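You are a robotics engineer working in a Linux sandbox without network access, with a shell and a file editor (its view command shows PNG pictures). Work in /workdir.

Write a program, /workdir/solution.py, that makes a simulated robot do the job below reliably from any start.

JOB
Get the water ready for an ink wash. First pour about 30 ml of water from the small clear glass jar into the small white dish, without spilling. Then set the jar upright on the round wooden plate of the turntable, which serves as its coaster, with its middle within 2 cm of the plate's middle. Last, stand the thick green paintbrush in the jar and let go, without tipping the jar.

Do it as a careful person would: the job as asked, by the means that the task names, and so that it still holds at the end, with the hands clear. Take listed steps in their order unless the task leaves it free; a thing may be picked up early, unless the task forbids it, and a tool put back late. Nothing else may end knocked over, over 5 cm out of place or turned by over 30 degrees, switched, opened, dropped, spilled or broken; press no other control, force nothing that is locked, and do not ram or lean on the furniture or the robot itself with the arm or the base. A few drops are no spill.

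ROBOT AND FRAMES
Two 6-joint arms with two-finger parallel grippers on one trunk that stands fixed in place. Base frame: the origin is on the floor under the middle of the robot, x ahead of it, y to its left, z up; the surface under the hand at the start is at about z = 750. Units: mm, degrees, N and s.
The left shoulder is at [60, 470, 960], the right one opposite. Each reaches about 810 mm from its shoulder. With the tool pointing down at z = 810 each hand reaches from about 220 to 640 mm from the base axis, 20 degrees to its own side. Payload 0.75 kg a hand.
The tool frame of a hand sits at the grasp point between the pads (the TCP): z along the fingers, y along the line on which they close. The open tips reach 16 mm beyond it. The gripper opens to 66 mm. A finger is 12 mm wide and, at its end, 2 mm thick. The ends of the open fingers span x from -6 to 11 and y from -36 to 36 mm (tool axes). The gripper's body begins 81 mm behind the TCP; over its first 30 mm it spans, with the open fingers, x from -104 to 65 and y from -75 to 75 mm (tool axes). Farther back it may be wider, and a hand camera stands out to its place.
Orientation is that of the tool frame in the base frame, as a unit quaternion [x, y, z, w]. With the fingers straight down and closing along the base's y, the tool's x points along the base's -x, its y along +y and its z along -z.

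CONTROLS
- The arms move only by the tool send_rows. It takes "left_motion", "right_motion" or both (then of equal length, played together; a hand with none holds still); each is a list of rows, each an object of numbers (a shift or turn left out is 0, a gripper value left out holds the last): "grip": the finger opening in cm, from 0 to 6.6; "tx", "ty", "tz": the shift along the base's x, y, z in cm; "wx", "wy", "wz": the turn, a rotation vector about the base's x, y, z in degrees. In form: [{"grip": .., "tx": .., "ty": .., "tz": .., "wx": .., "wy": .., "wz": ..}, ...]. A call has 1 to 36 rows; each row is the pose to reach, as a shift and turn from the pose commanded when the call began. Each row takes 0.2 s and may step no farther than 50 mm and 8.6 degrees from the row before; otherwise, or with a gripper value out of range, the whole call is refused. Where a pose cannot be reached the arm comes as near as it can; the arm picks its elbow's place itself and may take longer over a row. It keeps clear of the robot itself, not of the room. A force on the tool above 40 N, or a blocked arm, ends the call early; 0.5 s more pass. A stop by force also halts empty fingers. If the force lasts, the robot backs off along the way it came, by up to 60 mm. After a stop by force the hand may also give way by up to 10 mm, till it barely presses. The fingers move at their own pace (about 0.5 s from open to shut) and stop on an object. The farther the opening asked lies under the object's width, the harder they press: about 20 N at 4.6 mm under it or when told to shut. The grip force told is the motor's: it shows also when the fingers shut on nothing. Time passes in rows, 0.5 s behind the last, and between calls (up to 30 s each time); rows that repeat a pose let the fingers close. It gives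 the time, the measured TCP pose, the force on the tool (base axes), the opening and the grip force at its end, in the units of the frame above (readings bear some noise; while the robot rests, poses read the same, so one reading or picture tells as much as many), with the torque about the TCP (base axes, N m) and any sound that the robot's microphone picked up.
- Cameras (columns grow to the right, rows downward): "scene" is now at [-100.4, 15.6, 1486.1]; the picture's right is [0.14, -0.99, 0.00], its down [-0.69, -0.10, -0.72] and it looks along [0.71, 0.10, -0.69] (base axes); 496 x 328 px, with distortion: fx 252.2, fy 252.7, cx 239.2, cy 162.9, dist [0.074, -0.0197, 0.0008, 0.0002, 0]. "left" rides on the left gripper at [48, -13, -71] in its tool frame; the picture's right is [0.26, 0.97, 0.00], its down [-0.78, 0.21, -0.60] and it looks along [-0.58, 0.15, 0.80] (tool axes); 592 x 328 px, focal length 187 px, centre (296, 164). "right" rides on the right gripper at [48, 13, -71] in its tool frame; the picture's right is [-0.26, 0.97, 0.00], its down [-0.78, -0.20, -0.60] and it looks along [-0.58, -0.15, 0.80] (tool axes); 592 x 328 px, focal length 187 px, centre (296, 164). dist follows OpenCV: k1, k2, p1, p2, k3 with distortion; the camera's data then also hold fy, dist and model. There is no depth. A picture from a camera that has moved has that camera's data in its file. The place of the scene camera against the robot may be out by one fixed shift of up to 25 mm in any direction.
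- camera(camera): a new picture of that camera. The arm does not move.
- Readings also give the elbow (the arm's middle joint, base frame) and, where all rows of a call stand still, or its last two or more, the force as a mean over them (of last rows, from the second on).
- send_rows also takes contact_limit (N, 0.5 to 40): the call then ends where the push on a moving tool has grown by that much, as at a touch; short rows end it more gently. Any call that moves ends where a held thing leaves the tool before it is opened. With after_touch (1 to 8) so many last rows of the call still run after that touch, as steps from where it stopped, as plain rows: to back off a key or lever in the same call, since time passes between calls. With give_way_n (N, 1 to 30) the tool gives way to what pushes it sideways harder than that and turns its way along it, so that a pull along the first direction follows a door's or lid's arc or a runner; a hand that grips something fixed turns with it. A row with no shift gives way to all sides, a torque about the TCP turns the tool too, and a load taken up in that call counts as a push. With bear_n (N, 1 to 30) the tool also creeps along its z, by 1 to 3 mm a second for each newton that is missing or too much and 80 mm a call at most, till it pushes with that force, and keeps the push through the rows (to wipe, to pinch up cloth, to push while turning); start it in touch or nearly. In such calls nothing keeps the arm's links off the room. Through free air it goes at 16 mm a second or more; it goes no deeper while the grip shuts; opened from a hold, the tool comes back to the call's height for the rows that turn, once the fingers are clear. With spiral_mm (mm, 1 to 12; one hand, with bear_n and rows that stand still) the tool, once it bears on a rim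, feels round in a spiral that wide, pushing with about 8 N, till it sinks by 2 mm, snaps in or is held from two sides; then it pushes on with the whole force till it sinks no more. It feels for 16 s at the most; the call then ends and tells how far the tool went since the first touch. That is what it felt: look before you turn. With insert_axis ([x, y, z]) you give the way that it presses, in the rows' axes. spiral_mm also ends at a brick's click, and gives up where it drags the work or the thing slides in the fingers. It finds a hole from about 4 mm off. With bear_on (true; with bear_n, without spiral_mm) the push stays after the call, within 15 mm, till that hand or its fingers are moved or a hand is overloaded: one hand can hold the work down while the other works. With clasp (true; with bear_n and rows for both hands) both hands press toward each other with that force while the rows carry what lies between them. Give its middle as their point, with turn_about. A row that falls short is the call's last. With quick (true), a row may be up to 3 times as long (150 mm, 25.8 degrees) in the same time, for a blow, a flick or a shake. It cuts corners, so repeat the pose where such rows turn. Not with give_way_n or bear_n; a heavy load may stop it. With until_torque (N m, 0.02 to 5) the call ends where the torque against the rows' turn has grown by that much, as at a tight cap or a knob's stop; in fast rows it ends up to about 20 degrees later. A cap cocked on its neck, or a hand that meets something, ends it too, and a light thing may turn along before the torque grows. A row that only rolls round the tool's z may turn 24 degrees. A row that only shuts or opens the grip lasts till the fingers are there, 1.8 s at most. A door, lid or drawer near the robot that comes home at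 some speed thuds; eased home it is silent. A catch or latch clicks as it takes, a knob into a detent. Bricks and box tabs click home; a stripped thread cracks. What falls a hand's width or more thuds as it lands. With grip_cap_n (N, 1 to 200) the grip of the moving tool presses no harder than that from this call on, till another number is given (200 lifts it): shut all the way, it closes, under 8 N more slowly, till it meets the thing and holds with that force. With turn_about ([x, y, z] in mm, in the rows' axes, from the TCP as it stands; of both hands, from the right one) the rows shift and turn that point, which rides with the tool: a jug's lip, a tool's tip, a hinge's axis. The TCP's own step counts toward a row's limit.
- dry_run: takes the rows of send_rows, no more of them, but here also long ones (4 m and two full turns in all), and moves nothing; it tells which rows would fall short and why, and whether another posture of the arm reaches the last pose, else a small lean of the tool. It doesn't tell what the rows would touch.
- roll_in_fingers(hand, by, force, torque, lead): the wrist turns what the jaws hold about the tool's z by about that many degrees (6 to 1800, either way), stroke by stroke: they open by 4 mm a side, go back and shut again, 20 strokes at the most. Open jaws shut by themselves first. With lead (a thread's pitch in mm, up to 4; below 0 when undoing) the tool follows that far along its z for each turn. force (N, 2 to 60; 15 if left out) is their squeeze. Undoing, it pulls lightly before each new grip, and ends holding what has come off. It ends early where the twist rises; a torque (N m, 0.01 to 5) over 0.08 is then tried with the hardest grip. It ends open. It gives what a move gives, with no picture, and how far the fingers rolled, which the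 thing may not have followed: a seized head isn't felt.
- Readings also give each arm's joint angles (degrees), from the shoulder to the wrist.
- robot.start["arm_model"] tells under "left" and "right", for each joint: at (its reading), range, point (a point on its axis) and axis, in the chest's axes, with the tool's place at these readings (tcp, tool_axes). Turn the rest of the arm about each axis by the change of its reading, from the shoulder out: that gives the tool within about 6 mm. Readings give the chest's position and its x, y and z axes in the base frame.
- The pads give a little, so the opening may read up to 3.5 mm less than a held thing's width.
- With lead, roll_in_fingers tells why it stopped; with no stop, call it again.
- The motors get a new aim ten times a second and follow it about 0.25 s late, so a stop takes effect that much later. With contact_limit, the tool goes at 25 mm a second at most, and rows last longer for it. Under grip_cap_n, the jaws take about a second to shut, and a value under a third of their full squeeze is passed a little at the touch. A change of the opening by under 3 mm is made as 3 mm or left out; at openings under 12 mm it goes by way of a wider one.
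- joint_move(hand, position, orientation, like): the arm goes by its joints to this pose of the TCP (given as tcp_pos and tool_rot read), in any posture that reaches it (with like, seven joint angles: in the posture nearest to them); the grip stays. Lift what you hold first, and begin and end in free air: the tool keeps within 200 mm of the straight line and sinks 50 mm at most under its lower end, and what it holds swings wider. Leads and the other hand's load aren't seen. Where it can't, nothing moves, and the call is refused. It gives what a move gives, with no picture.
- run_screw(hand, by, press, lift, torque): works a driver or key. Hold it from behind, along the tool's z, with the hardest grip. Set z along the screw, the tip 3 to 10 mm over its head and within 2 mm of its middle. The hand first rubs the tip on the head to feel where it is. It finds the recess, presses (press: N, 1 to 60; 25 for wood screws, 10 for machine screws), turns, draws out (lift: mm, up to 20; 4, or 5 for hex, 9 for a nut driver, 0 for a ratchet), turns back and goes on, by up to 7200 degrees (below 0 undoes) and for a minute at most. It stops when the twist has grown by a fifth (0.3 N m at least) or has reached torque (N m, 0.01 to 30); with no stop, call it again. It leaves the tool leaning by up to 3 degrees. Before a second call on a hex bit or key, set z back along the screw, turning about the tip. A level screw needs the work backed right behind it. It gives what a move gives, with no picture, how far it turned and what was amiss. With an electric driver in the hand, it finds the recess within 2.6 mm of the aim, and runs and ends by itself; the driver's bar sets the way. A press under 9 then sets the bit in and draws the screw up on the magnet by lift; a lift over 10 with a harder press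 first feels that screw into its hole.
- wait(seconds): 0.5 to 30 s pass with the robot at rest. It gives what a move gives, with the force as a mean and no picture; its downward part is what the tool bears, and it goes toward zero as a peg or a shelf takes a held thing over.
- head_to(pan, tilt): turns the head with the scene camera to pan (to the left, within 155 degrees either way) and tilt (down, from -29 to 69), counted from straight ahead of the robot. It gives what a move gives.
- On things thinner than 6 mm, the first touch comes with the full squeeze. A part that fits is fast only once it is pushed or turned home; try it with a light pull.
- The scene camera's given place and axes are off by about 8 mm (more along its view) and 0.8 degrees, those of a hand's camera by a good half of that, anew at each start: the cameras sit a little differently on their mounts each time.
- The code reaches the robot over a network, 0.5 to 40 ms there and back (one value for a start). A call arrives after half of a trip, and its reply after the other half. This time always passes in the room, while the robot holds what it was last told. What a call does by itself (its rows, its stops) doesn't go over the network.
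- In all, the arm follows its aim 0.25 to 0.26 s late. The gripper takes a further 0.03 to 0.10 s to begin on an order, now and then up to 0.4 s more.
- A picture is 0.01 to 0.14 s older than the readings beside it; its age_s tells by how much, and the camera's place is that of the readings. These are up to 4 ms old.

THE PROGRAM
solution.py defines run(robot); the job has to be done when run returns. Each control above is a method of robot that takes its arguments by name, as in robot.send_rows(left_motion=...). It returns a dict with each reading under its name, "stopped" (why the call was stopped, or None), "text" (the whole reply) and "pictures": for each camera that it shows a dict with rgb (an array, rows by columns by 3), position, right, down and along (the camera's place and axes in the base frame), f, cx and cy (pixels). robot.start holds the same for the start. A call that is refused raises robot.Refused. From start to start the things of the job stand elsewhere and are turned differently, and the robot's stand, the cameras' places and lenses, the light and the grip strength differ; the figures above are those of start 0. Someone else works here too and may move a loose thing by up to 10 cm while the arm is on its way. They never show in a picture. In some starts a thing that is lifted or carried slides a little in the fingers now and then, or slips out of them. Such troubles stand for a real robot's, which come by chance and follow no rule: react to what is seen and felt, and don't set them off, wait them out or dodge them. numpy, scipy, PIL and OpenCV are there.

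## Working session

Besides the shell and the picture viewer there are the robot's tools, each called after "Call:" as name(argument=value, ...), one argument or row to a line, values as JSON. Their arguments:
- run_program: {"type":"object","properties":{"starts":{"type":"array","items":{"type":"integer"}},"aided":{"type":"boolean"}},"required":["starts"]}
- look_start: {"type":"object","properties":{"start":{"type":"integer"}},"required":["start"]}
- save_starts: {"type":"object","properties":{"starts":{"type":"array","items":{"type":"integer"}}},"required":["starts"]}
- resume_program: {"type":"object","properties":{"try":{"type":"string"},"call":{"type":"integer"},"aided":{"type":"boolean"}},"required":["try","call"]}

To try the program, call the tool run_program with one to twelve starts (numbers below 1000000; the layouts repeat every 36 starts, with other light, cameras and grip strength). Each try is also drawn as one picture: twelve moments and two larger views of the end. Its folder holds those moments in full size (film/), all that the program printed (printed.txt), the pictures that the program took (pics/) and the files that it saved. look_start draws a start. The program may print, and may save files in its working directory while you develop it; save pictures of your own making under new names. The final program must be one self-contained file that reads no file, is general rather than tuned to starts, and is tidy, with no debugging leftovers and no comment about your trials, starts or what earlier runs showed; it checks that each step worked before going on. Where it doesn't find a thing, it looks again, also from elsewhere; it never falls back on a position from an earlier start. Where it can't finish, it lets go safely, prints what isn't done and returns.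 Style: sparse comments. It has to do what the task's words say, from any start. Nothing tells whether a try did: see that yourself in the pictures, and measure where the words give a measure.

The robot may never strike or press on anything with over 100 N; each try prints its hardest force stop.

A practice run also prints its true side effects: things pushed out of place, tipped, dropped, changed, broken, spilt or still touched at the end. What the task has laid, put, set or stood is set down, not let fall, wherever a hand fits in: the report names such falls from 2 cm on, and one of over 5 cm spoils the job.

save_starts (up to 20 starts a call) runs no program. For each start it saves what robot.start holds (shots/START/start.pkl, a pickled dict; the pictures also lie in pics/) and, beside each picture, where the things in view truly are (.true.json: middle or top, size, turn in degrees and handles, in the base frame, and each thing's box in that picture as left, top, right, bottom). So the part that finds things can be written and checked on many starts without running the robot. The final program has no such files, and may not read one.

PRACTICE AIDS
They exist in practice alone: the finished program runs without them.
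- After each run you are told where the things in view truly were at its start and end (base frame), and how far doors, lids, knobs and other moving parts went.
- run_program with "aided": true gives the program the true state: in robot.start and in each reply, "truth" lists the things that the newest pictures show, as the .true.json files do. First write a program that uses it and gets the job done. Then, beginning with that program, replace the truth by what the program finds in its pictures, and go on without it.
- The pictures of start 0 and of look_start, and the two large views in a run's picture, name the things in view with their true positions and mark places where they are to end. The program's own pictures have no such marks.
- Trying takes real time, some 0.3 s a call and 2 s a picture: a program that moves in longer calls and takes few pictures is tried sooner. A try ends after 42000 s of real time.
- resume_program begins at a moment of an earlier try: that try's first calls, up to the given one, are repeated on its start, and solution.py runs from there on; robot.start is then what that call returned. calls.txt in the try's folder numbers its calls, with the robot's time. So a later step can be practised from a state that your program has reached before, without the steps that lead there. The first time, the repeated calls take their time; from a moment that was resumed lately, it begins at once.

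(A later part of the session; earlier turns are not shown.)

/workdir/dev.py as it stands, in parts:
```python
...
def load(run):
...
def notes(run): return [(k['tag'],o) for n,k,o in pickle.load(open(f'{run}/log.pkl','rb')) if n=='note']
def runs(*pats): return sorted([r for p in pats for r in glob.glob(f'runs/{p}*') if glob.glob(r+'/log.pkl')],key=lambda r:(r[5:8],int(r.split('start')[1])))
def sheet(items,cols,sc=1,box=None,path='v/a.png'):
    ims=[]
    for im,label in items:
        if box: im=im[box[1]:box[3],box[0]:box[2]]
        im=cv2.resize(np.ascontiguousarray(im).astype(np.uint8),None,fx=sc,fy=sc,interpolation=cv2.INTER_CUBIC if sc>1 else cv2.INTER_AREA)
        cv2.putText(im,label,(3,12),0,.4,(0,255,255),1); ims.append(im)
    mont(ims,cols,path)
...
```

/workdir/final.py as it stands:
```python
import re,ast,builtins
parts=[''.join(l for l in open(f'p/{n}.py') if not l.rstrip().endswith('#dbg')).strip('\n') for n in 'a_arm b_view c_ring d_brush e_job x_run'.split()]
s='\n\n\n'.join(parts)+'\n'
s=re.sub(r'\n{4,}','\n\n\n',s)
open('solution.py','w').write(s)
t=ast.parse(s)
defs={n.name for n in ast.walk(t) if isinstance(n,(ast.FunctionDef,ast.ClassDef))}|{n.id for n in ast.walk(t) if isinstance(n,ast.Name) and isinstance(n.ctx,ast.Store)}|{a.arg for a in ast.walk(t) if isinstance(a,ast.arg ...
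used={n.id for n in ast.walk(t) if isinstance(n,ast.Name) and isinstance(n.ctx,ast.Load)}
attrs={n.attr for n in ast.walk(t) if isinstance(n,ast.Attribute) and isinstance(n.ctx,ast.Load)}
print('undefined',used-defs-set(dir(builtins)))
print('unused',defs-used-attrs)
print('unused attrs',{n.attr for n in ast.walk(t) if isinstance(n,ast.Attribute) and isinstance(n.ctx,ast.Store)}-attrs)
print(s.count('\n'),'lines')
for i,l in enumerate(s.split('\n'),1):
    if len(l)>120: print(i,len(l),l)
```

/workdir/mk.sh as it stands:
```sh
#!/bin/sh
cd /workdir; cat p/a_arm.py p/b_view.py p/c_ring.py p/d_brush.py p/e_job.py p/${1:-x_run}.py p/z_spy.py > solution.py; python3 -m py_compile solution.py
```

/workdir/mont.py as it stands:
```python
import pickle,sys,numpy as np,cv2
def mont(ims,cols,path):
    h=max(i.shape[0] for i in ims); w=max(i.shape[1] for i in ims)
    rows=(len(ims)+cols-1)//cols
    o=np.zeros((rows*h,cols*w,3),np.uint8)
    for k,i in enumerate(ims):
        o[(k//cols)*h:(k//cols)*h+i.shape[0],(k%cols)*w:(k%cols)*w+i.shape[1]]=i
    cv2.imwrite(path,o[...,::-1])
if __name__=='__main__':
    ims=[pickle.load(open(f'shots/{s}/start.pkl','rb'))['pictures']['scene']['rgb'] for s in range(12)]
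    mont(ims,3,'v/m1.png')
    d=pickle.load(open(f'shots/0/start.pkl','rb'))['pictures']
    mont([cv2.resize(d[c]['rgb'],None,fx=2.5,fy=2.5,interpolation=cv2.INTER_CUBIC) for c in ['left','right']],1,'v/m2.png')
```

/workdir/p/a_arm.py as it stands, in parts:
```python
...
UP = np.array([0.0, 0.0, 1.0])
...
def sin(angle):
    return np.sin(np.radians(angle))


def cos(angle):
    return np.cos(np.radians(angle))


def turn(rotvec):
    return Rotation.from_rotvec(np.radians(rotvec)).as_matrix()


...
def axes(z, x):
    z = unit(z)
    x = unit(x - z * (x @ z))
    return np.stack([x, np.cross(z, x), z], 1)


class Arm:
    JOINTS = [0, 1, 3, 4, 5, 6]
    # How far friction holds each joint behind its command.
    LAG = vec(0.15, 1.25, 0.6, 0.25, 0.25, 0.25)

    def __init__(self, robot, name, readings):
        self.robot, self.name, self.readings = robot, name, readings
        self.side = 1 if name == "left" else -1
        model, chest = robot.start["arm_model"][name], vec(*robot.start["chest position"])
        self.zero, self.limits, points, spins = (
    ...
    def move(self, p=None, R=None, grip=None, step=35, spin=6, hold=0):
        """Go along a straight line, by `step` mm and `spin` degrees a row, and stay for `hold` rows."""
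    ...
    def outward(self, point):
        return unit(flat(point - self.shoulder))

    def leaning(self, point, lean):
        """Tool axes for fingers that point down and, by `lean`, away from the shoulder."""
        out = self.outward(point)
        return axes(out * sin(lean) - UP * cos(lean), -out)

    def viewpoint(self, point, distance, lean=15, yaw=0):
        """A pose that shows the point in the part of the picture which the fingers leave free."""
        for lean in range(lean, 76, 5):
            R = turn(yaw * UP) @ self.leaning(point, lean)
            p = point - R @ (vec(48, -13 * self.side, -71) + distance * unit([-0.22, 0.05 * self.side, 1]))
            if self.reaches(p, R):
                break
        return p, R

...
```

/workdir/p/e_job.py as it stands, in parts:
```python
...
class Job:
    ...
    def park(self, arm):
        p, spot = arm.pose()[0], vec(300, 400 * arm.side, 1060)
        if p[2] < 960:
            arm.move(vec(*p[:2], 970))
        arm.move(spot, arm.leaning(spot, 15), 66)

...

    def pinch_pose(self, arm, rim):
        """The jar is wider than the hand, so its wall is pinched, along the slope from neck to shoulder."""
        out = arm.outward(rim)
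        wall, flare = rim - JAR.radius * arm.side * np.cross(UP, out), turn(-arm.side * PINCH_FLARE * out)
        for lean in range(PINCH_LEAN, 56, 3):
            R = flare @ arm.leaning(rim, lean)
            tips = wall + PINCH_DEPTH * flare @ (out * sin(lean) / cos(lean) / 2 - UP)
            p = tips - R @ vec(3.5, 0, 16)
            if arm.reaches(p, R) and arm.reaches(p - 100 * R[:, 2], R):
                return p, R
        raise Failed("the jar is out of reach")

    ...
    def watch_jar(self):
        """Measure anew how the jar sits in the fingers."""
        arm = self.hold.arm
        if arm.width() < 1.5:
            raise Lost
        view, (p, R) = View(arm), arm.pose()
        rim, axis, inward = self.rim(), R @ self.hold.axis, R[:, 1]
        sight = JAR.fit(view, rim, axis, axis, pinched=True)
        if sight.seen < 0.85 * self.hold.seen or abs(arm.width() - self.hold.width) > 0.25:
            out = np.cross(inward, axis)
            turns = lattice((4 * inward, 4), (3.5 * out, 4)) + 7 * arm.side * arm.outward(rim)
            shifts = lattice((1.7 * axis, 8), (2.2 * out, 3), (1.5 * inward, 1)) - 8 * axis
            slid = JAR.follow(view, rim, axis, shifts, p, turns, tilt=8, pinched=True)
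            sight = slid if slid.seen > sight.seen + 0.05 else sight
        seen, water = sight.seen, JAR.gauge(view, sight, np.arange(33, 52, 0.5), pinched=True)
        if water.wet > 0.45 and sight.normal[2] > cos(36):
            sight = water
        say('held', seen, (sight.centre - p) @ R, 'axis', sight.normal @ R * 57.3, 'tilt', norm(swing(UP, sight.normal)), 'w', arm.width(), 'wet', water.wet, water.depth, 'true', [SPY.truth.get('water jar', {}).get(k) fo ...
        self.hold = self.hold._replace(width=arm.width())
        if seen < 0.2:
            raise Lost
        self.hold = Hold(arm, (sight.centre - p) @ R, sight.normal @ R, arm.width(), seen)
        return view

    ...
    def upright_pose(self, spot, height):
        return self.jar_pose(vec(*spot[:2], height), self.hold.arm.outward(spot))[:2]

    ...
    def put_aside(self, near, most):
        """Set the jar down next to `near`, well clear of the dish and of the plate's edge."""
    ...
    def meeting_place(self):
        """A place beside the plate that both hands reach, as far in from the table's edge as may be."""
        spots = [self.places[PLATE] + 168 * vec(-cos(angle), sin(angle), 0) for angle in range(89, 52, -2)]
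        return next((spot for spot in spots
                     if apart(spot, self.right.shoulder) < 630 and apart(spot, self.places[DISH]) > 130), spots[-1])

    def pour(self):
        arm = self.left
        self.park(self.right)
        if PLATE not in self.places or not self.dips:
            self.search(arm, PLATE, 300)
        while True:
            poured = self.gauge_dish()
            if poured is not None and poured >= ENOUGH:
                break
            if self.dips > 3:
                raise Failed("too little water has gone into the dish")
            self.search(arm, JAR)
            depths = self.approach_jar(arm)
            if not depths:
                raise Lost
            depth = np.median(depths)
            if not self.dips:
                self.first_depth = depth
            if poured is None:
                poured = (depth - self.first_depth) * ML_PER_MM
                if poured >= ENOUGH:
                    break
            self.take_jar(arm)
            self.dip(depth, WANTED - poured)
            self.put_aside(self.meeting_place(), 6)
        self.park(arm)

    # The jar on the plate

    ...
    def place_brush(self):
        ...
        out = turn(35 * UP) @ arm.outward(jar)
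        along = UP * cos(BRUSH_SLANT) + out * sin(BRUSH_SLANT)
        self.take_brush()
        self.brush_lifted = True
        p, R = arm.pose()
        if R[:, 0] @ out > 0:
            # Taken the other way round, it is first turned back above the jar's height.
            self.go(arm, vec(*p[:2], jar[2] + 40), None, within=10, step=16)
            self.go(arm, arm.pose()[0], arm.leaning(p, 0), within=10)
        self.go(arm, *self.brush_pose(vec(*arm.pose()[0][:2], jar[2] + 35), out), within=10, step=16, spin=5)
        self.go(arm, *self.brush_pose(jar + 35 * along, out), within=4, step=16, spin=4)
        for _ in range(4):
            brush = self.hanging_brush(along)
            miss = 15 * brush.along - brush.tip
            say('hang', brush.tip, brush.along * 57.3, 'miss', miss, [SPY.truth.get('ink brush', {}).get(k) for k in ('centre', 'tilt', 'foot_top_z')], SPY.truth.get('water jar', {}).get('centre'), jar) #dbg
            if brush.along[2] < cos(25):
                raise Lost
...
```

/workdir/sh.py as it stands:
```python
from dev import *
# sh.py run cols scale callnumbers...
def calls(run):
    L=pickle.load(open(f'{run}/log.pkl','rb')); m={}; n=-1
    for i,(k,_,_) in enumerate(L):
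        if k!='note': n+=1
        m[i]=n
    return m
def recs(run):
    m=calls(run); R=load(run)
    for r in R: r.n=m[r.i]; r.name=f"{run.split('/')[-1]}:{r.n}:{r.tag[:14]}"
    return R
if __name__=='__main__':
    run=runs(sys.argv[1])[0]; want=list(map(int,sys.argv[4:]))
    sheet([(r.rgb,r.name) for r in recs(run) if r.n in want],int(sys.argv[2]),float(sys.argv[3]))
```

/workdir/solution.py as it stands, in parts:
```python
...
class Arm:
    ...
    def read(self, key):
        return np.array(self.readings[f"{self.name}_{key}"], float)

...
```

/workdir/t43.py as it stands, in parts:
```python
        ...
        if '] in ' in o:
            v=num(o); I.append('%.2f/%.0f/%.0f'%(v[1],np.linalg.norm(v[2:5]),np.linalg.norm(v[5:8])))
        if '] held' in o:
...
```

```bash
cd /workdir && cat > t52.py <<'E'
from sh import *
import re
out=[]
for run in runs(*sys.argv[1:]):
    N=[o for k,o in notes(run) if k=='say']
    last=max([i for i,o in enumerate(N) if 'GAUGE' in o],default=None)
    if last is None: continue
    first=min(i for i,o in enumerate(N) if '] ready' in o)
    W=lambda seq:[float(o.split()[2]) for o in seq if '] water' in o and float(o.split()[3])>0.5]
    a,b=W(N[:first]),W(N[last:])
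    if not b: continue
    g=float(N[last].split()[-1]); out.append((g,(np.median(b)-np.median(a))*3.57,np.median(a)))
    print(run[5:].replace('_start',':'),'%.0f/%.0f'%out[-1][:2],end='  ')
o=np.array(out); print('\n',len(o),o.mean(0),o.std(0),'diff',(o[:,1]-o[:,0]).mean(),(o[:,1]-o[:,0]).std(),np.corrcoef(o[:,0],o[:,1])[0,1])
E
python3 t52.py 021 026 028 029; python3 - <<'E'
import json,glob
for f in sorted(glob.glob('/workdir/shots/0/pics/*.true.json'))[:3]:
    for x in json.load(open(f))['things']:
        if x['name'] in('water jar','mixing dish'): print(x)
E
grep -h "spilled" runs/*/printed.txt | head
```

```text
021:53 30/37  021:56 31/29  021:57 30/24  021:59 29/31  021:60 30/26  021:61 27/31  021:62 33/30  021:63 24/30  026:76 25/34  026:77 37/30  026:78 29/31  026:79 34/36  026:80 25/18  026:81 26/21  026:82 28/30  026:83 30/29  026:84 33/38  026:85 36/31  026:86 30/31  026:87 29/36  028:87 30/37  028:88 32/30  028:90 29/32  028:91 29/31  028:92 29/31  028:93 33/32  028:94 30/29  028:95 33/32  028:96 30/30  028:97 33/38  028:98 29/25  029:89 34/39  029:100 28/28  029:101 30/29  029:102 29/29  029:103 29/29  029:104 32/32  029:105 30/32  029:106 30/39  029:107 30/34  029:108 33/36  029:109 32/43  029:110 32/31  
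 43 [30.3 31.4 38.8] [2.7 4.7 1.1] diff 1.114627906976743 4.3310730318664366 0.41711424179658235
{'name': 'water jar', 'centre': [446.0, 110.0, 794.0], 'size': [70.0, 70.0, 88.0], 'yaw': -104.0, 'tilt': 0, 'foot_top_z': [750.0, 838.0], 'box': [222, 84, 261, 129]}
{'name': 'mixing dish', 'centre': [560.0, 257.0, 765.0], 'size': [90.0, 88.0, 29.0], 'yaw': -76.0, 'tilt': 0, 'foot_top_z': [750.0, 779.0], 'box': [273, 145, 306, 173]}
{'name': 'water jar', 'centre': [446.0, 110.0, 794.0], 'size': [70.0, 70.0, 88.0], 'yaw': -104.0, 'tilt': 0, 'foot_top_z': [750.0, 838.0], 'box': [402, 81, 479, 126]}
{'name': 'mixing dish', 'centre': [560.0, 257.0, 765.0], 'size': [90.0, 88.0, 29.0], 'yaw': -76.0, 'tilt': 0, 'foot_top_z': [750.0, 779.0], 'box': [497, 128, 525, 133]}
{'name': 'water jar', 'centre': [446.0, 110.0, 794.0], 'size': [70.0, 70.0, 88.0], 'yaw': -104.0, 'tilt': 0, 'foot_top_z': [750.0, 838.0], 'box': [223, 179, 243, 210]}
{'name': 'mixing dish', 'centre': [560.0, 257.0, 765.0], 'size': [90.0, 88.0, 29.0], 'yaw': -76.0, 'tilt': 0, 'foot_top_z': [750.0, 779.0], 'box': [189, 163, 212, 181]}
```

```bash
cd /workdir && python3 - <<'E'
s=open('p/e_job.py').read()
a='''            self.put_aside(self.meeting_place(), 6)
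        self.park(arm)
'''
assert a in s
s=s.replace(a,'''            self.put_aside(self.meeting_place(), 6)
        print(f"The dish holds about {poured:.0f} ml.")
        self.park(arm)
''')
open('p/e_job.py','w').write(s)
E
python3 final.py && cp solution.py final_030.py
```

```text
undefined set()
unused {None, '_', '__init__', 'run'}
unused attrs set()
1130 lines
```

Call:
run_program(
  starts=[300,301,302,303,304,305,306,307,308,309,310,311],
)

```text
start 300: the program ran to its end; ended at 259 s after 172 calls; force stops 1, the hardest at 45 N; side effects: none; picture: runs/030_start300/film.png
truly, at the start (base frame, mm): water jar middle [467.0, 70.0, 794.0], turned -104.0 degrees; mixing dish middle [372.0, 345.0, 765.0], turned 67.0 degrees; turntable top [420.0, -100.0, 795.0], turned -90.0 degrees; ink brush middle [420.0, -250.0, 756.0], turned -90.0 degrees; turntable plate middle [420.0, -100.0, 788.0], turned to -0.0 degrees (shut 0.0, open 360.0)
truly, at the end (base frame, mm): water jar middle [419.0, -98.0, 839.0], turned -113.0 degrees; mixing dish middle [372.0, 345.0, 765.0], turned 67.0 degrees; turntable top [420.0, -100.0, 795.0], turned -94.0 degrees; ink brush middle [425.0, -81.0, 880.0], turned -33.0 degrees; turntable plate middle [420.0, -100.0, 788.0], turned to -4.4 degrees (shut 0.0, open 360.0)
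truly, parts that move: turntable plate turns from 0 (shut) to 360 (open) degrees: -0 at the start, -4.7 to -0 on the way, -4.4 at the end; light box switch turns from -10 (shut) to 10 (open) degrees: -10 at the start, -10 to -10 on the way, -10 at the end
The dish holds about 39 ml.

start 301: the program ran to its end; ended at 215 s after 139 calls; force stops 0; side effects: none; picture: runs/030_start301/film.png
truly, at the start (base frame, mm): water jar middle [577.0, 110.0, 794.0], turned -26.0 degrees; mixing dish middle [401.0, 268.0, 765.0], turned 89.0 degrees; turntable top [470.0, -100.0, 795.0], turned -90.0 degrees; ink brush middle [470.0, -250.0, 756.0], turned -90.0 degrees; turntable plate middle [470.0, -100.0, 788.0], turned to -0.0 degrees (shut 0.0, open 360.0)
truly, at the end (base frame, mm): water jar middle [471.0, -101.0, 839.0], turned -63.0 degrees; mixing dish middle [401.0, 268.0, 765.0], turned 89.0 degrees; turntable top [470.0, -100.0, 795.0], turned -96.0 degrees; ink brush middle [478.0, -83.0, 880.0], turned -76.0 degrees
truly, parts that move: turntable plate turns from 0 (shut) to 360 (open) degrees: -0 at the start, -6.4 to -0 on the way, -6.4 at the end
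The dish holds about 35 ml.

start 302: the program ran to its end; ended at 214 s after 136 calls; force stops 0; side effects: none; picture: runs/030_start302/film.png
truly, at the start (base frame, mm): water jar middle [411.0, 146.0, 794.0], turned -116.0 degrees; mixing dish middle [359.0, 347.0, 765.0], turned -19.0 degrees; turntable top [420.0, -50.0, 795.0], turned -90.0 degrees; ink brush middle [420.0, -200.0, 756.0], turned -90.0 degrees; turntable plate middle [420.0, -50.0, 788.0], turned to -0.0 degrees (shut 0.0, open 360.0)
truly, at the end (base frame, mm): water jar middle [424.0, -46.0, 839.0], turned -139.0 degrees; mixing dish middle [359.0, 347.0, 765.0], turned -19.0 degrees; turntable top [420.0, -50.0, 795.0], turned -92.0 degrees; ink brush middle [425.0, -28.0, 880.0], turned -90.0 degrees
truly, parts that move: turntable plate turns from 0 (shut) to 360 (open) degrees: -0 at the start, -1.9 to -0 on the way, -1.9 at the end
The dish holds about 33 ml.

start 303: the program ran to its end; ended at 220 s after 140 calls; force stops 0; side effects: none; picture: runs/030_start303/film.png
truly, at the start (base frame, mm): water jar middle [402.0, 96.0, 794.0], turned -1.0 degrees; mixing dish middle [547.0, 302.0, 765.0], turned -78.0 degrees; turntable top [470.0, -150.0, 795.0], turned -90.0 degrees; ink brush middle [470.0, -300.0, 756.0], turned -90.0 degrees; turntable plate middle [470.0, -150.0, 788.0], turned to -0.0 degrees (shut 0.0, open 360.0)
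truly, at the end (base frame, mm): water jar middle [475.0, -148.0, 839.0], turned 6.0 degrees; mixing dish middle [547.0, 302.0, 765.0], turned -78.0 degrees; turntable top [470.0, -150.0, 795.0], turned -89.0 degrees; ink brush middle [485.0, -132.0, 880.0], turned -84.0 degrees; turntable plate middle [470.0, -150.0, 788.0], turned to 0.7 degrees (shut 0.0, open 360.0)
truly, parts that move: turntable plate turns from 0 (shut) to 360 (open) degrees: -0 at the start, -0 to 0.7 on the way, 0.7 at the end
The dish holds about 38 ml.

start 304: the program ran to its end; ended at 215 s after 132 calls; force stops 0; side effects: none; picture: runs/030_start304/film.png
truly, at the start (base frame, mm): water jar middle [559.0, 96.0, 794.0], turned 149.0 degrees; mixing dish middle [423.0, 292.0, 765.0], turned -47.0 degrees; turntable top [470.0, -100.0, 795.0], turned -90.0 degrees; ink brush middle [470.0, -250.0, 756.0], turned -90.0 degrees; turntable plate middle [470.0, -100.0, 788.0], turned to -0.0 degrees (shut 0.0, open 360.0)
truly, at the end (base frame, mm): water jar middle [472.0, -98.0, 839.0], turned 123.0 degrees; mixing dish middle [423.0, 292.0, 765.0], turned -47.0 degrees; turntable top [470.0, -100.0, 795.0], turned -84.0 degrees; ink brush middle [479.0, -81.0, 880.0], turned -60.0 degrees; turntable plate middle [470.0, -100.0, 788.0], turned to 5.9 degrees (shut 0.0, open 360.0)
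truly, parts that move: turntable plate turns from 0 (shut) to 360 (open) degrees: -0 at the start, -0 to 5.9 on the way, 5.9 at the end
The dish holds about 33 ml.

start 305: the program ran to its end; ended at 262 s after 177 calls; force stops 0; side effects: none; picture: runs/030_start305/film.png
truly, at the start (base frame, mm): water jar middle [377.0, 104.0, 794.0], turned -3.0 degrees; mixing dish middle [487.0, 263.0, 765.0], turned -43.0 degrees; turntable top [470.0, -50.0, 795.0], turned -90.0 degrees; ink brush middle [470.0, -200.0, 756.0], turned -90.0 degrees; turntable plate middle [470.0, -50.0, 788.0], turned to -0.0 degrees (shut 0.0, open 360.0)
truly, at the end (base frame, mm): water jar middle [471.0, -52.0, 839.0], turned -18.0 degrees; mixing dish middle [487.0, 263.0, 765.0], turned -43.0 degrees; turntable top [470.0, -50.0, 795.0], turned -91.0 degrees; ink brush middle [472.0, -33.0, 880.0], turned -94.0 degrees
truly, parts that move: turntable plate turns from 0 (shut) to 360 (open) degrees: -0 at the start, -1.8 to -0 on the way, -1.5 at the end
The dish holds about 32 ml.

start 306: the program ran to its end; ended at 283 s after 153 calls; force stops 0; side effects: water jar tipped; water jar on the floor; spilled 119 ml or g; water jar was dropped, not set down; something was spilt; picture: runs/030_start306/film.png
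truly, at the start (base frame, mm): water jar middle [519.0, 156.0, 794.0], turned -64.0 degrees; mixing dish middle [534.0, 320.0, 765.0], turned 173.0 degrees; turntable top [520.0, -50.0, 795.0], turned -90.0 degrees; ink brush middle [520.0, -200.0, 756.0], turned -90.0 degrees; turntable plate middle [520.0, -50.0, 788.0], turned to -0.0 degrees (shut 0.0, open 360.0)
truly, at the end (base frame, mm): mixing dish middle [534.0, 320.0, 765.0], turned 172.0 degrees; turntable top [520.0, -50.0, 795.0], turned -90.0 degrees; ink brush middle [520.0, -200.0, 756.0], turned -90.0 degrees
truly, parts that move: turntable plate turns from 0 (shut) to 360 (open) degrees: -0 at the start, -0 to -0 on the way, 0 at the end
The dish holds about 32 ml.
Stopped: the jar is not to be seen.
Not done: setting the jar on the plate.
Not done: standing the brush in the jar.

start 307: the program ran to its end; ended at 305 s after 199 calls; force stops 0; side effects: spilled 4 ml or g; something was spilt; picture: runs/030_start307/film.png
truly, at the start (base frame, mm): water jar middle [582.0, 249.0, 794.0], turned 117.0 degrees; mixing dish middle [545.0, 396.0, 765.0], turned 152.0 degrees; turntable top [520.0, -50.0, 795.0], turned -90.0 degrees; ink brush middle [520.0, -200.0, 756.0], turned -90.0 degrees; turntable plate middle [520.0, -50.0, 788.0], turned to -0.0 degrees (shut 0.0, open 360.0)
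truly, at the end (base frame, mm): water jar middle [520.0, -50.0, 839.0], turned 47.0 degrees; mixing dish middle [545.0, 396.0, 765.0], turned 152.0 degrees; turntable top [520.0, -50.0, 795.0], turned -81.0 degrees; ink brush middle [528.0, -34.0, 880.0], turned -55.0 degrees
truly, parts that move: turntable plate turns from 0 (shut) to 360 (open) degrees: -0 at the start, -0 to 8.8 on the way, 8.8 at the end
The dish holds about 30 ml.

start 308: the program ran to its end; ended at 215 s after 131 calls; force stops 0; side effects: none; picture: runs/030_start308/film.png
truly, at the start (base frame, mm): water jar middle [488.0, 59.0, 794.0], turned 81.0 degrees; mixing dish middle [525.0, 208.0, 765.0], turned -70.0 degrees; turntable top [470.0, -150.0, 795.0], turned -90.0 degrees; ink brush middle [470.0, -300.0, 756.0], turned -90.0 degrees; turntable plate middle [470.0, -150.0, 788.0], turned to -0.0 degrees (shut 0.0, open 360.0)
truly, at the end (base frame, mm): water jar middle [473.0, -148.0, 839.0], turned 69.0 degrees; mixing dish middle [525.0, 208.0, 765.0], turned -70.0 degrees; turntable top [470.0, -150.0, 795.0], turned -94.0 degrees; ink brush middle [479.0, -131.0, 880.0], turned -60.0 degrees; turntable plate middle [470.0, -150.0, 788.0], turned to -3.5 degrees (shut 0.0, open 360.0)
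truly, parts that move: turntable plate turns from 0 (shut) to 360 (open) degrees: -0 at the start, -3.7 to -0 on the way, -3.5 at the end
The dish holds about 32 ml.

start 309: the program ran to its end; ended at 218 s after 137 calls; force stops 0; side effects: none; picture: runs/030_start309/film.png
truly, at the start (base frame, mm): water jar middle [551.0, 87.0, 794.0], turned 38.0 degrees; mixing dish middle [551.0, 234.0, 765.0], turned -173.0 degrees; turntable top [470.0, -100.0, 795.0], turned -90.0 degrees; ink brush middle [470.0, -250.0, 756.0], turned -90.0 degrees; turntable plate middle [470.0, -100.0, 788.0], turned to -0.0 degrees (shut 0.0, open 360.0)
truly, at the end (base frame, mm): water jar middle [470.0, -100.0, 839.0], turned 10.0 degrees; mixing dish middle [551.0, 234.0, 765.0], turned -173.0 degrees; turntable top [470.0, -100.0, 795.0], turned -87.0 degrees; ink brush middle [475.0, -83.0, 880.0], turned -89.0 degrees; turntable plate middle [470.0, -100.0, 788.0], turned to 3.3 degrees (shut 0.0, open 360.0)
truly, parts that move: turntable plate turns from 0 (shut) to 360 (open) degrees: -0 at the start, -0 to 3.8 on the way, 3.3 at the end
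The dish holds about 33 ml.

start 310: the program ran to its end; ended at 218 s after 137 calls; force stops 0; side effects: none; picture: runs/030_start310/film.png
truly, at the start (base frame, mm): water jar middle [444.0, 154.0, 794.0], turned 165.0 degrees; mixing dish middle [455.0, 290.0, 765.0], turned 9.0 degrees; turntable top [470.0, -150.0, 795.0], turned -90.0 degrees; ink brush middle [470.0, -300.0, 756.0], turned -90.0 degrees; turntable plate middle [470.0, -150.0, 788.0], turned to -0.0 degrees (shut 0.0, open 360.0)
truly, at the end (base frame, mm): water jar middle [469.0, -149.0, 839.0], turned 138.0 degrees; mixing dish middle [455.0, 290.0, 765.0], turned 9.0 degrees; turntable top [470.0, -150.0, 795.0], turned -91.0 degrees; ink brush middle [477.0, -132.0, 880.0], turned -81.0 degrees; turntable plate middle [470.0, -150.0, 788.0], turned to -0.7 degrees (shut 0.0, open 360.0)
truly, parts that move: turntable plate turns from 0 (shut) to 360 (open) degrees: -0 at the start, -0.7 to -0 on the way, -0.7 at the end
The dish holds about 31 ml.

start 311: the program ran to its end; ended at 217 s after 138 calls; force stops 0; side effects: none; picture: runs/030_start311/film.png
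truly, at the start (base frame, mm): water jar middle [496.0, 102.0, 794.0], turned -28.0 degrees; mixing dish middle [550.0, 289.0, 765.0], turned -49.0 degrees; turntable top [520.0, -100.0, 795.0], turned -90.0 degrees; ink brush middle [520.0, -250.0, 756.0], turned -90.0 degrees; turntable plate middle [520.0, -100.0, 788.0], turned to -0.0 degrees (shut 0.0, open 360.0)
truly, at the end (base frame, mm): water jar middle [522.0, -96.0, 839.0], turned -63.0 degrees; mixing dish middle [550.0, 289.0, 765.0], turned -49.0 degrees; turntable top [520.0, -100.0, 795.0], turned -85.0 degrees; ink brush middle [529.0, -79.0, 880.0], turned -83.0 degrees
truly, parts that move: turntable plate turns from 0 (shut) to 360 (open) degrees: -0 at the start, -0 to 5 on the way, 5 at the end
The dish holds about 33 ml.
```

```bash
cd /workdir && ls runs/030_start306 runs/030_start306/film; ls runs/030_start306/pics | grep png | tr '\n' ' '; sed -n '66,90p' runs/030_start306/calls.txt | tr '\n' ';'; echo; ls runs/030_start307/pics | grep png | tr '\n' ' '; cat runs/030_start306/pics/$(ls runs/030_start306/pics | grep json | sed -n 20p)
```

```text
runs/030_start306:
calls.txt
film
film.png
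pics
printed.txt
solution.py

runs/030_start306/film:
00_0s.png
01_26s.png
02_43s.png
03_61s.png
04_86s.png
05_105s.png
06_118s.png
07_143s.png
08_174s.png
09_208s.png
10_237s.png
11_283s.png
000_left.png 000_right.png 000_scene.png 003_left.png 006_left.png 008_left.png 011_left.png 013_left.png 015_left.png 018_left.png 020_left.png 023_left.png 025_left.png 028_left.png 030_left.png 033_left.png 036_left.png 043_left.png 045_left.png 048_left.png 050_left.png 052_left.png 055_left.png 057_left.png 060_left.png 062_left.png 065_left.png 067_left.png 070_left.png 074_left.png 077_left.png 079_left.png 083_left.png 102_left.png 104_left.png 109_right.png 112_right.png 114_right.png 116_right.png 119_right.png 121_right.png 123_right.png 126_right.png 128_right.png 131_right.png 137_right.png 139_right.png 142_right.png 144_right.png 147_right.png 149_right.png 152_right.png 154_right.png 157_right.png 159_right.png 161_right.png 164_right.png 166_right.png 168_right.png 171_right.png 173_right.png 175_right.png 178_right.png 180_right.png 66 99.5 s camera;67 101.5 s send_rows;68 105.2 s send_rows;69 105.3 s camera;70 109.0 s send_rows;71 110.4 s send_rows;72 112.1 s send_rows;73 113.9 s send_rows;74 115.5 s send_rows;75 116.2 s send_rows;76 117.1 s send_rows;77 118.2 s send_rows;78 119.4 s send_rows;79 120.5 s send_rows;80 121.6 s send_rows;81 122.7 s send_rows;82 124.9 s send_rows;83 127.0 s send_rows;84 129.1 s send_rows;85 129.2 s camera;86 131.1 s send_rows;87 131.1 s camera;88 132.8 s send_rows;89 134.7 s send_rows;90 137.7 s send_rows;
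000_left.png 000_right.png 000_scene.png 003_left.png 006_left.png 008_left.png 011_left.png 013_left.png 015_left.png 018_left.png 020_left.png 023_left.png 025_left.png 028_left.png 030_left.png 033_left.png 041_left.png 043_left.png 045_left.png 048_left.png 050_left.png 053_left.png 055_left.png 058_left.png 060_left.png 063_left.png 065_left.png 068_left.png 077_left.png 079_left.png 082_left.png 084_left.png 086_left.png 089_left.png 091_left.png 094_left.png 096_left.png 099_left.png 101_left.png 104_left.png 109_left.png 111_left.png 114_left.png 117_left.png 135_left.png 137_left.png 142_right.png 144_right.png 147_right.png 149_right.png 151_right.png 153_right.png 156_right.png 158_right.png 160_right.png 163_right.png 168_right.png 179_right.png 181_right.png 183_right.png 185_right.png 189_right.png 193_right.png 207_left.png 209_left.png 214_left.png 216_left.png 226_left.png 229_right.png {"position": [393.2, 348.7, 1051.5], "right": [0.0169, 0.9937, -0.1106], "down": [0.6365, 0.0746, 0.7677], "along": [0.7711, -0.0834, -0.6312], "f": 187.3, "cx": 296.0, "cy": 164.0, "age_s": 0.015}
```

View /workdir/runs/030_start306/film.png

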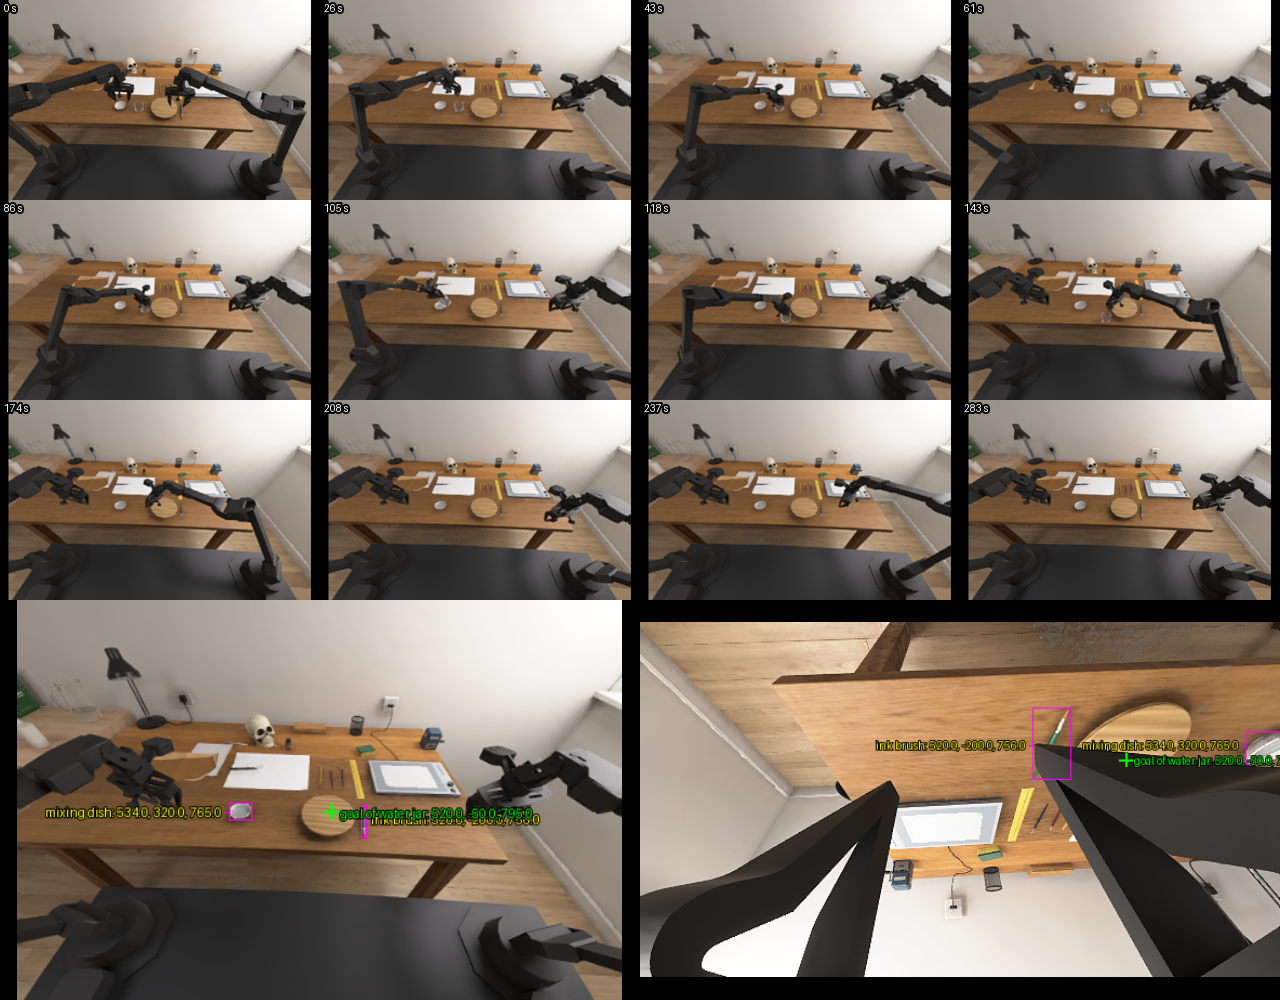

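```bash
cd /workdir && cat > pk.py <<'E'
from dev import *
# pk.py run cols scale picnumbers...
run=glob.glob('runs/'+sys.argv[1])[0]
it=[(cv2.imread(f)[...,::-1],f.split('/')[-1]) for n in sys.argv[4:] for f in glob.glob(f'{run}/pics/{int(n):03d}_*.png')]
sheet(it,int(sys.argv[2]),float(sys.argv[3]))
E
rm -f v/a.png; python3 pk.py 030_start306 3 1 123 126 128 131 137 139; sed -n '100,114p' runs/030_start306/calls.txt | tr '\n' ';'
```

```text
100 156.2 s send_rows;101 156.2 s camera;102 159.9 s send_rows;103 160.0 s camera;104 164.0 s send_rows;105 164.0 s camera;106 165.8 s send_rows;107 165.8 s camera;108 167.5 s send_rows;109 168.4 s send_rows;110 168.4 s camera;111 170.4 s send_rows;112 171.7 s send_rows;113 173.8 s send_rows;114 175.4 s send_rows;
```

View /workdir/v/a.png

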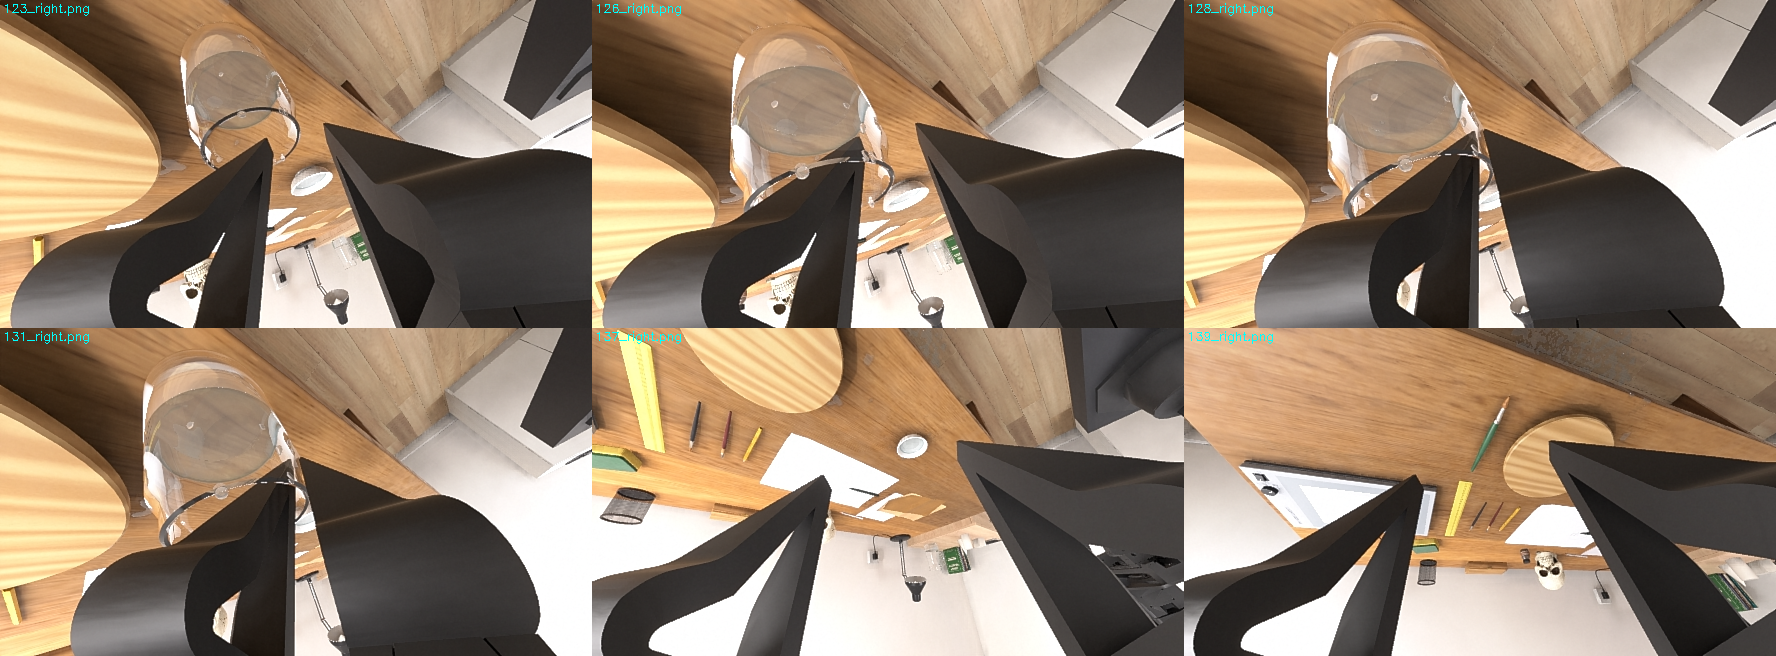

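```bash
cd /workdir && rm -f v/a.png; python3 pk.py 030_start307 3 1 33 41 45 65 68 77 79 86 104 114 117 137; sed -n '24,36p' runs/030_start307/calls.txt | tr '\n' ';'
```

```text
24 43.8 s send_rows;25 43.8 s camera;26 45.6 s send_rows;27 46.6 s send_rows;28 46.6 s camera;29 47.9 s send_rows;30 49.2 s send_rows;31 51.2 s send_rows;32 52.0 s send_rows;33 54.2 s send_rows;34 54.2 s camera;35 55.7 s send_rows;36 55.7 s camera;
```

View /workdir/v/a.png

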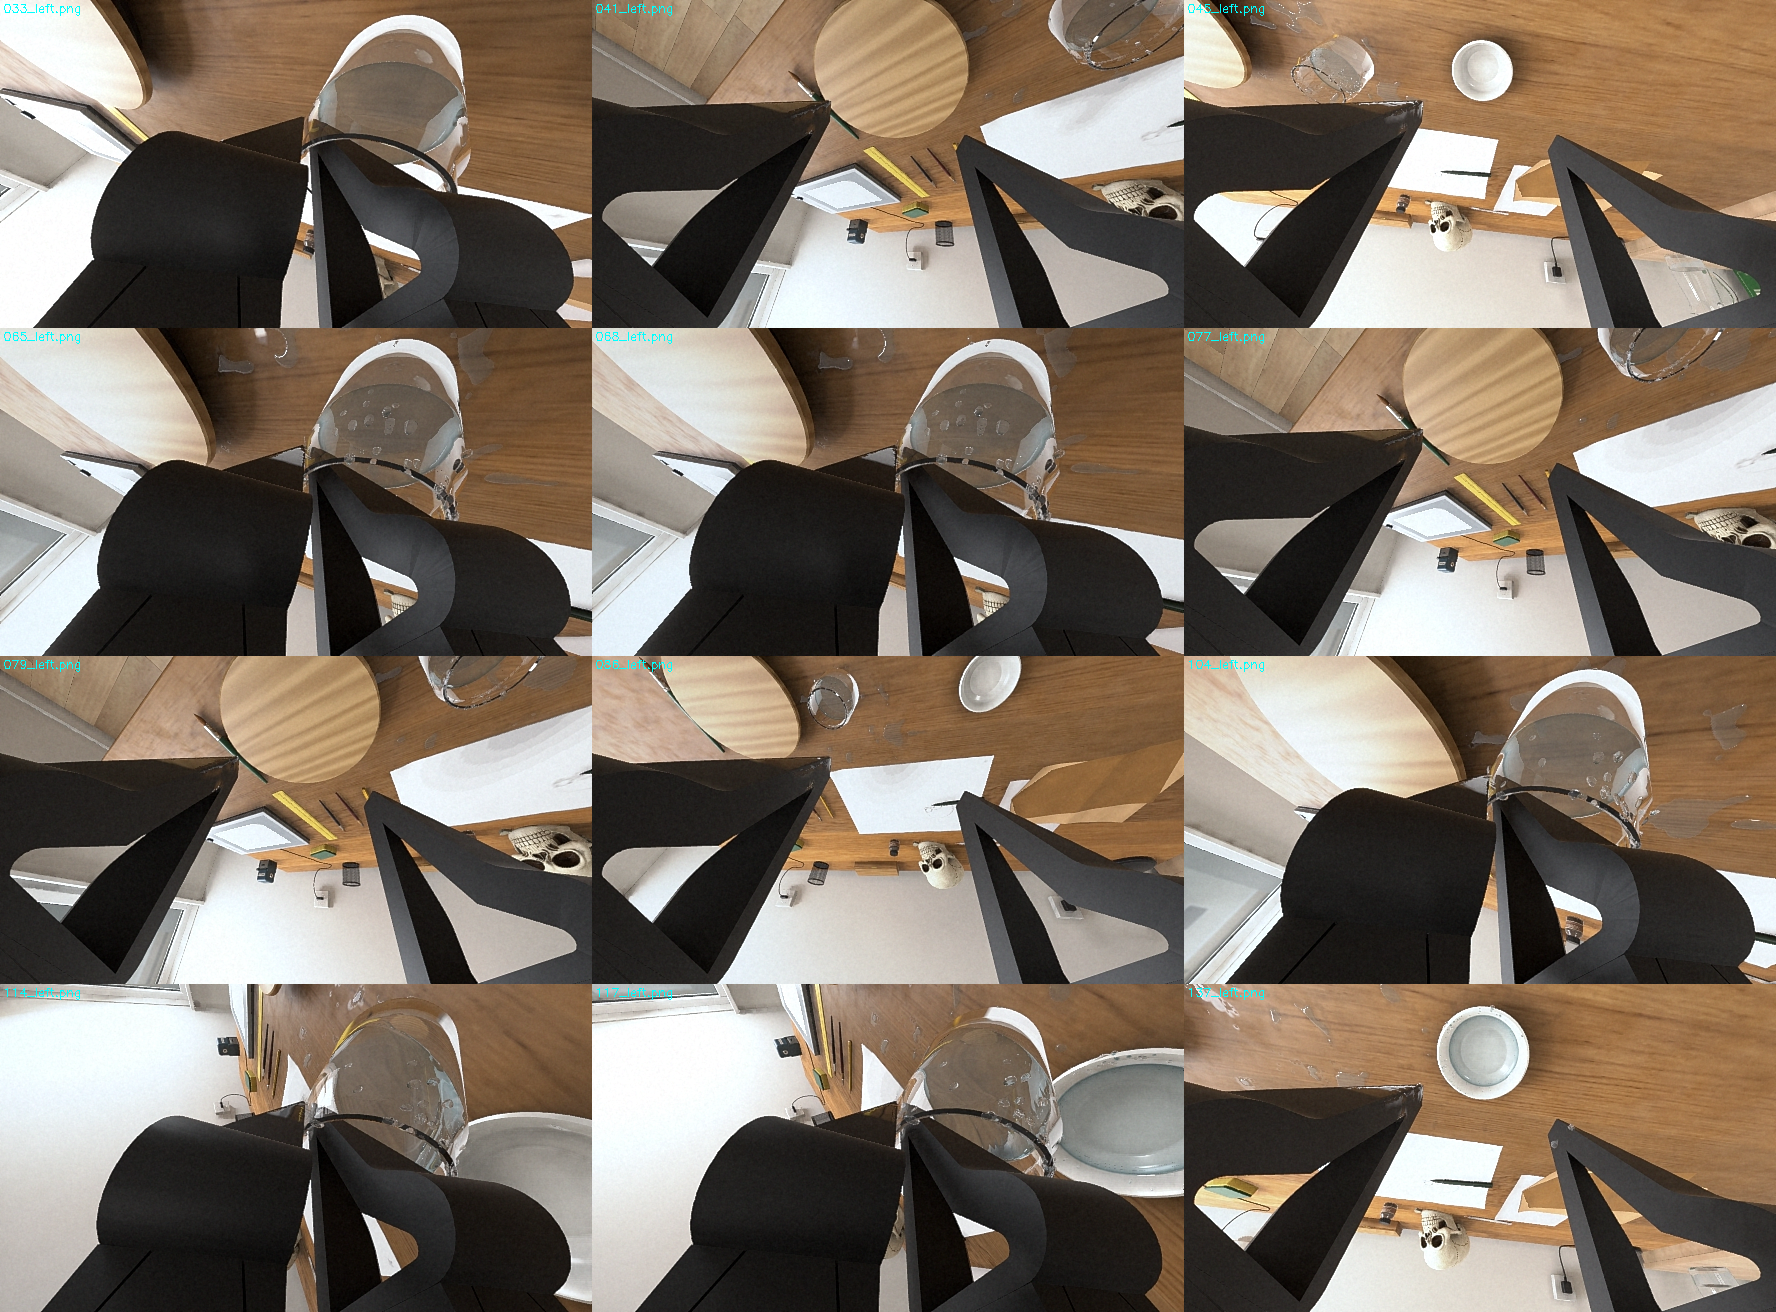

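```bash
cd /workdir && python3 - <<'E'
def edit(f,*pairs):
    s=open(f).read()
    for a,b in pairs:
        assert s.count(a)==1,(f,a,s.count(a))
        s=s.replace(a,b)
    open(f,'w').write(s)
edit('p/e_job.py',
('''    def pinch_pose(self, arm, rim):
''','''    def facing(self, arm, spot):
        """Which way a hand points at the jar. The right one is turned, lest a slipping jar swing off the table."""
        return turn(-30 * (arm is self.right) * UP) @ arm.outward(spot)

    def pinch_pose(self, arm, rim):
'''),
('''        out = arm.outward(rim)
        wall,''','''        out = self.facing(arm, rim)
        wall,'''),
('R = flare @ arm.leaning(rim, lean)','R = flare @ leaning(out, lean)'),
('7 * arm.side * arm.outward(rim)','7 * arm.side * self.facing(arm, rim)'),
('self.hold.arm.outward(spot))[:2]','self.facing(self.hold.arm, spot))[:2]'),
('arm.move(spot, arm.leaning(spot, 15), 66)','arm.move(spot, leaning(arm.outward(spot), 15), 66)'),
('arm.leaning(p, 0)','leaning(arm.outward(p), 0)'))
edit('p/a_arm.py',
('''    def leaning(self, point, lean):
        """Tool axes for fingers that point down and, by `lean`, away from the shoulder."""
        out = self.outward(point)
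        return axes(out * sin(lean) - UP * cos(lean), -out)

''',''),
('R = turn(yaw * UP) @ self.leaning(point, lean)','R = turn(yaw * UP) @ leaning(self.outward(point), lean)'),
('''class Arm:
''','''def leaning(out, lean):
    """Tool axes for fingers that point down and, by `lean`, toward `out`."""
    return axes(out * sin(lean) - UP * cos(lean), -out)


class Arm:
'''))
E
grep -n "leaning" p/[a-e]*.py | grep -v old_; python3 final.py; ./mk.sh
```

```text
p/a_arm.py:65:def leaning(out, lean):
p/a_arm.py:191:            R = turn(yaw * UP) @ leaning(self.outward(point), lean)
p/d_brush.py:61:    """Whether a green handle rises out of the jar's mouth, leaning on its rim."""
p/e_job.py:72:        arm.move(spot, leaning(arm.outward(spot), 15), 66)
p/e_job.py:159:            R = flare @ leaning(out, lean)
p/e_job.py:508:        """Tool pose that holds the brush nearly upright, its top leaning toward `out`, with its tip there."""
p/e_job.py:569:            self.go(arm, arm.pose()[0], leaning(arm.outward(p), 0), within=10)
undefined set()
unused {'__init__', None, 'run', '_'}
unused attrs set()
1134 lines
```

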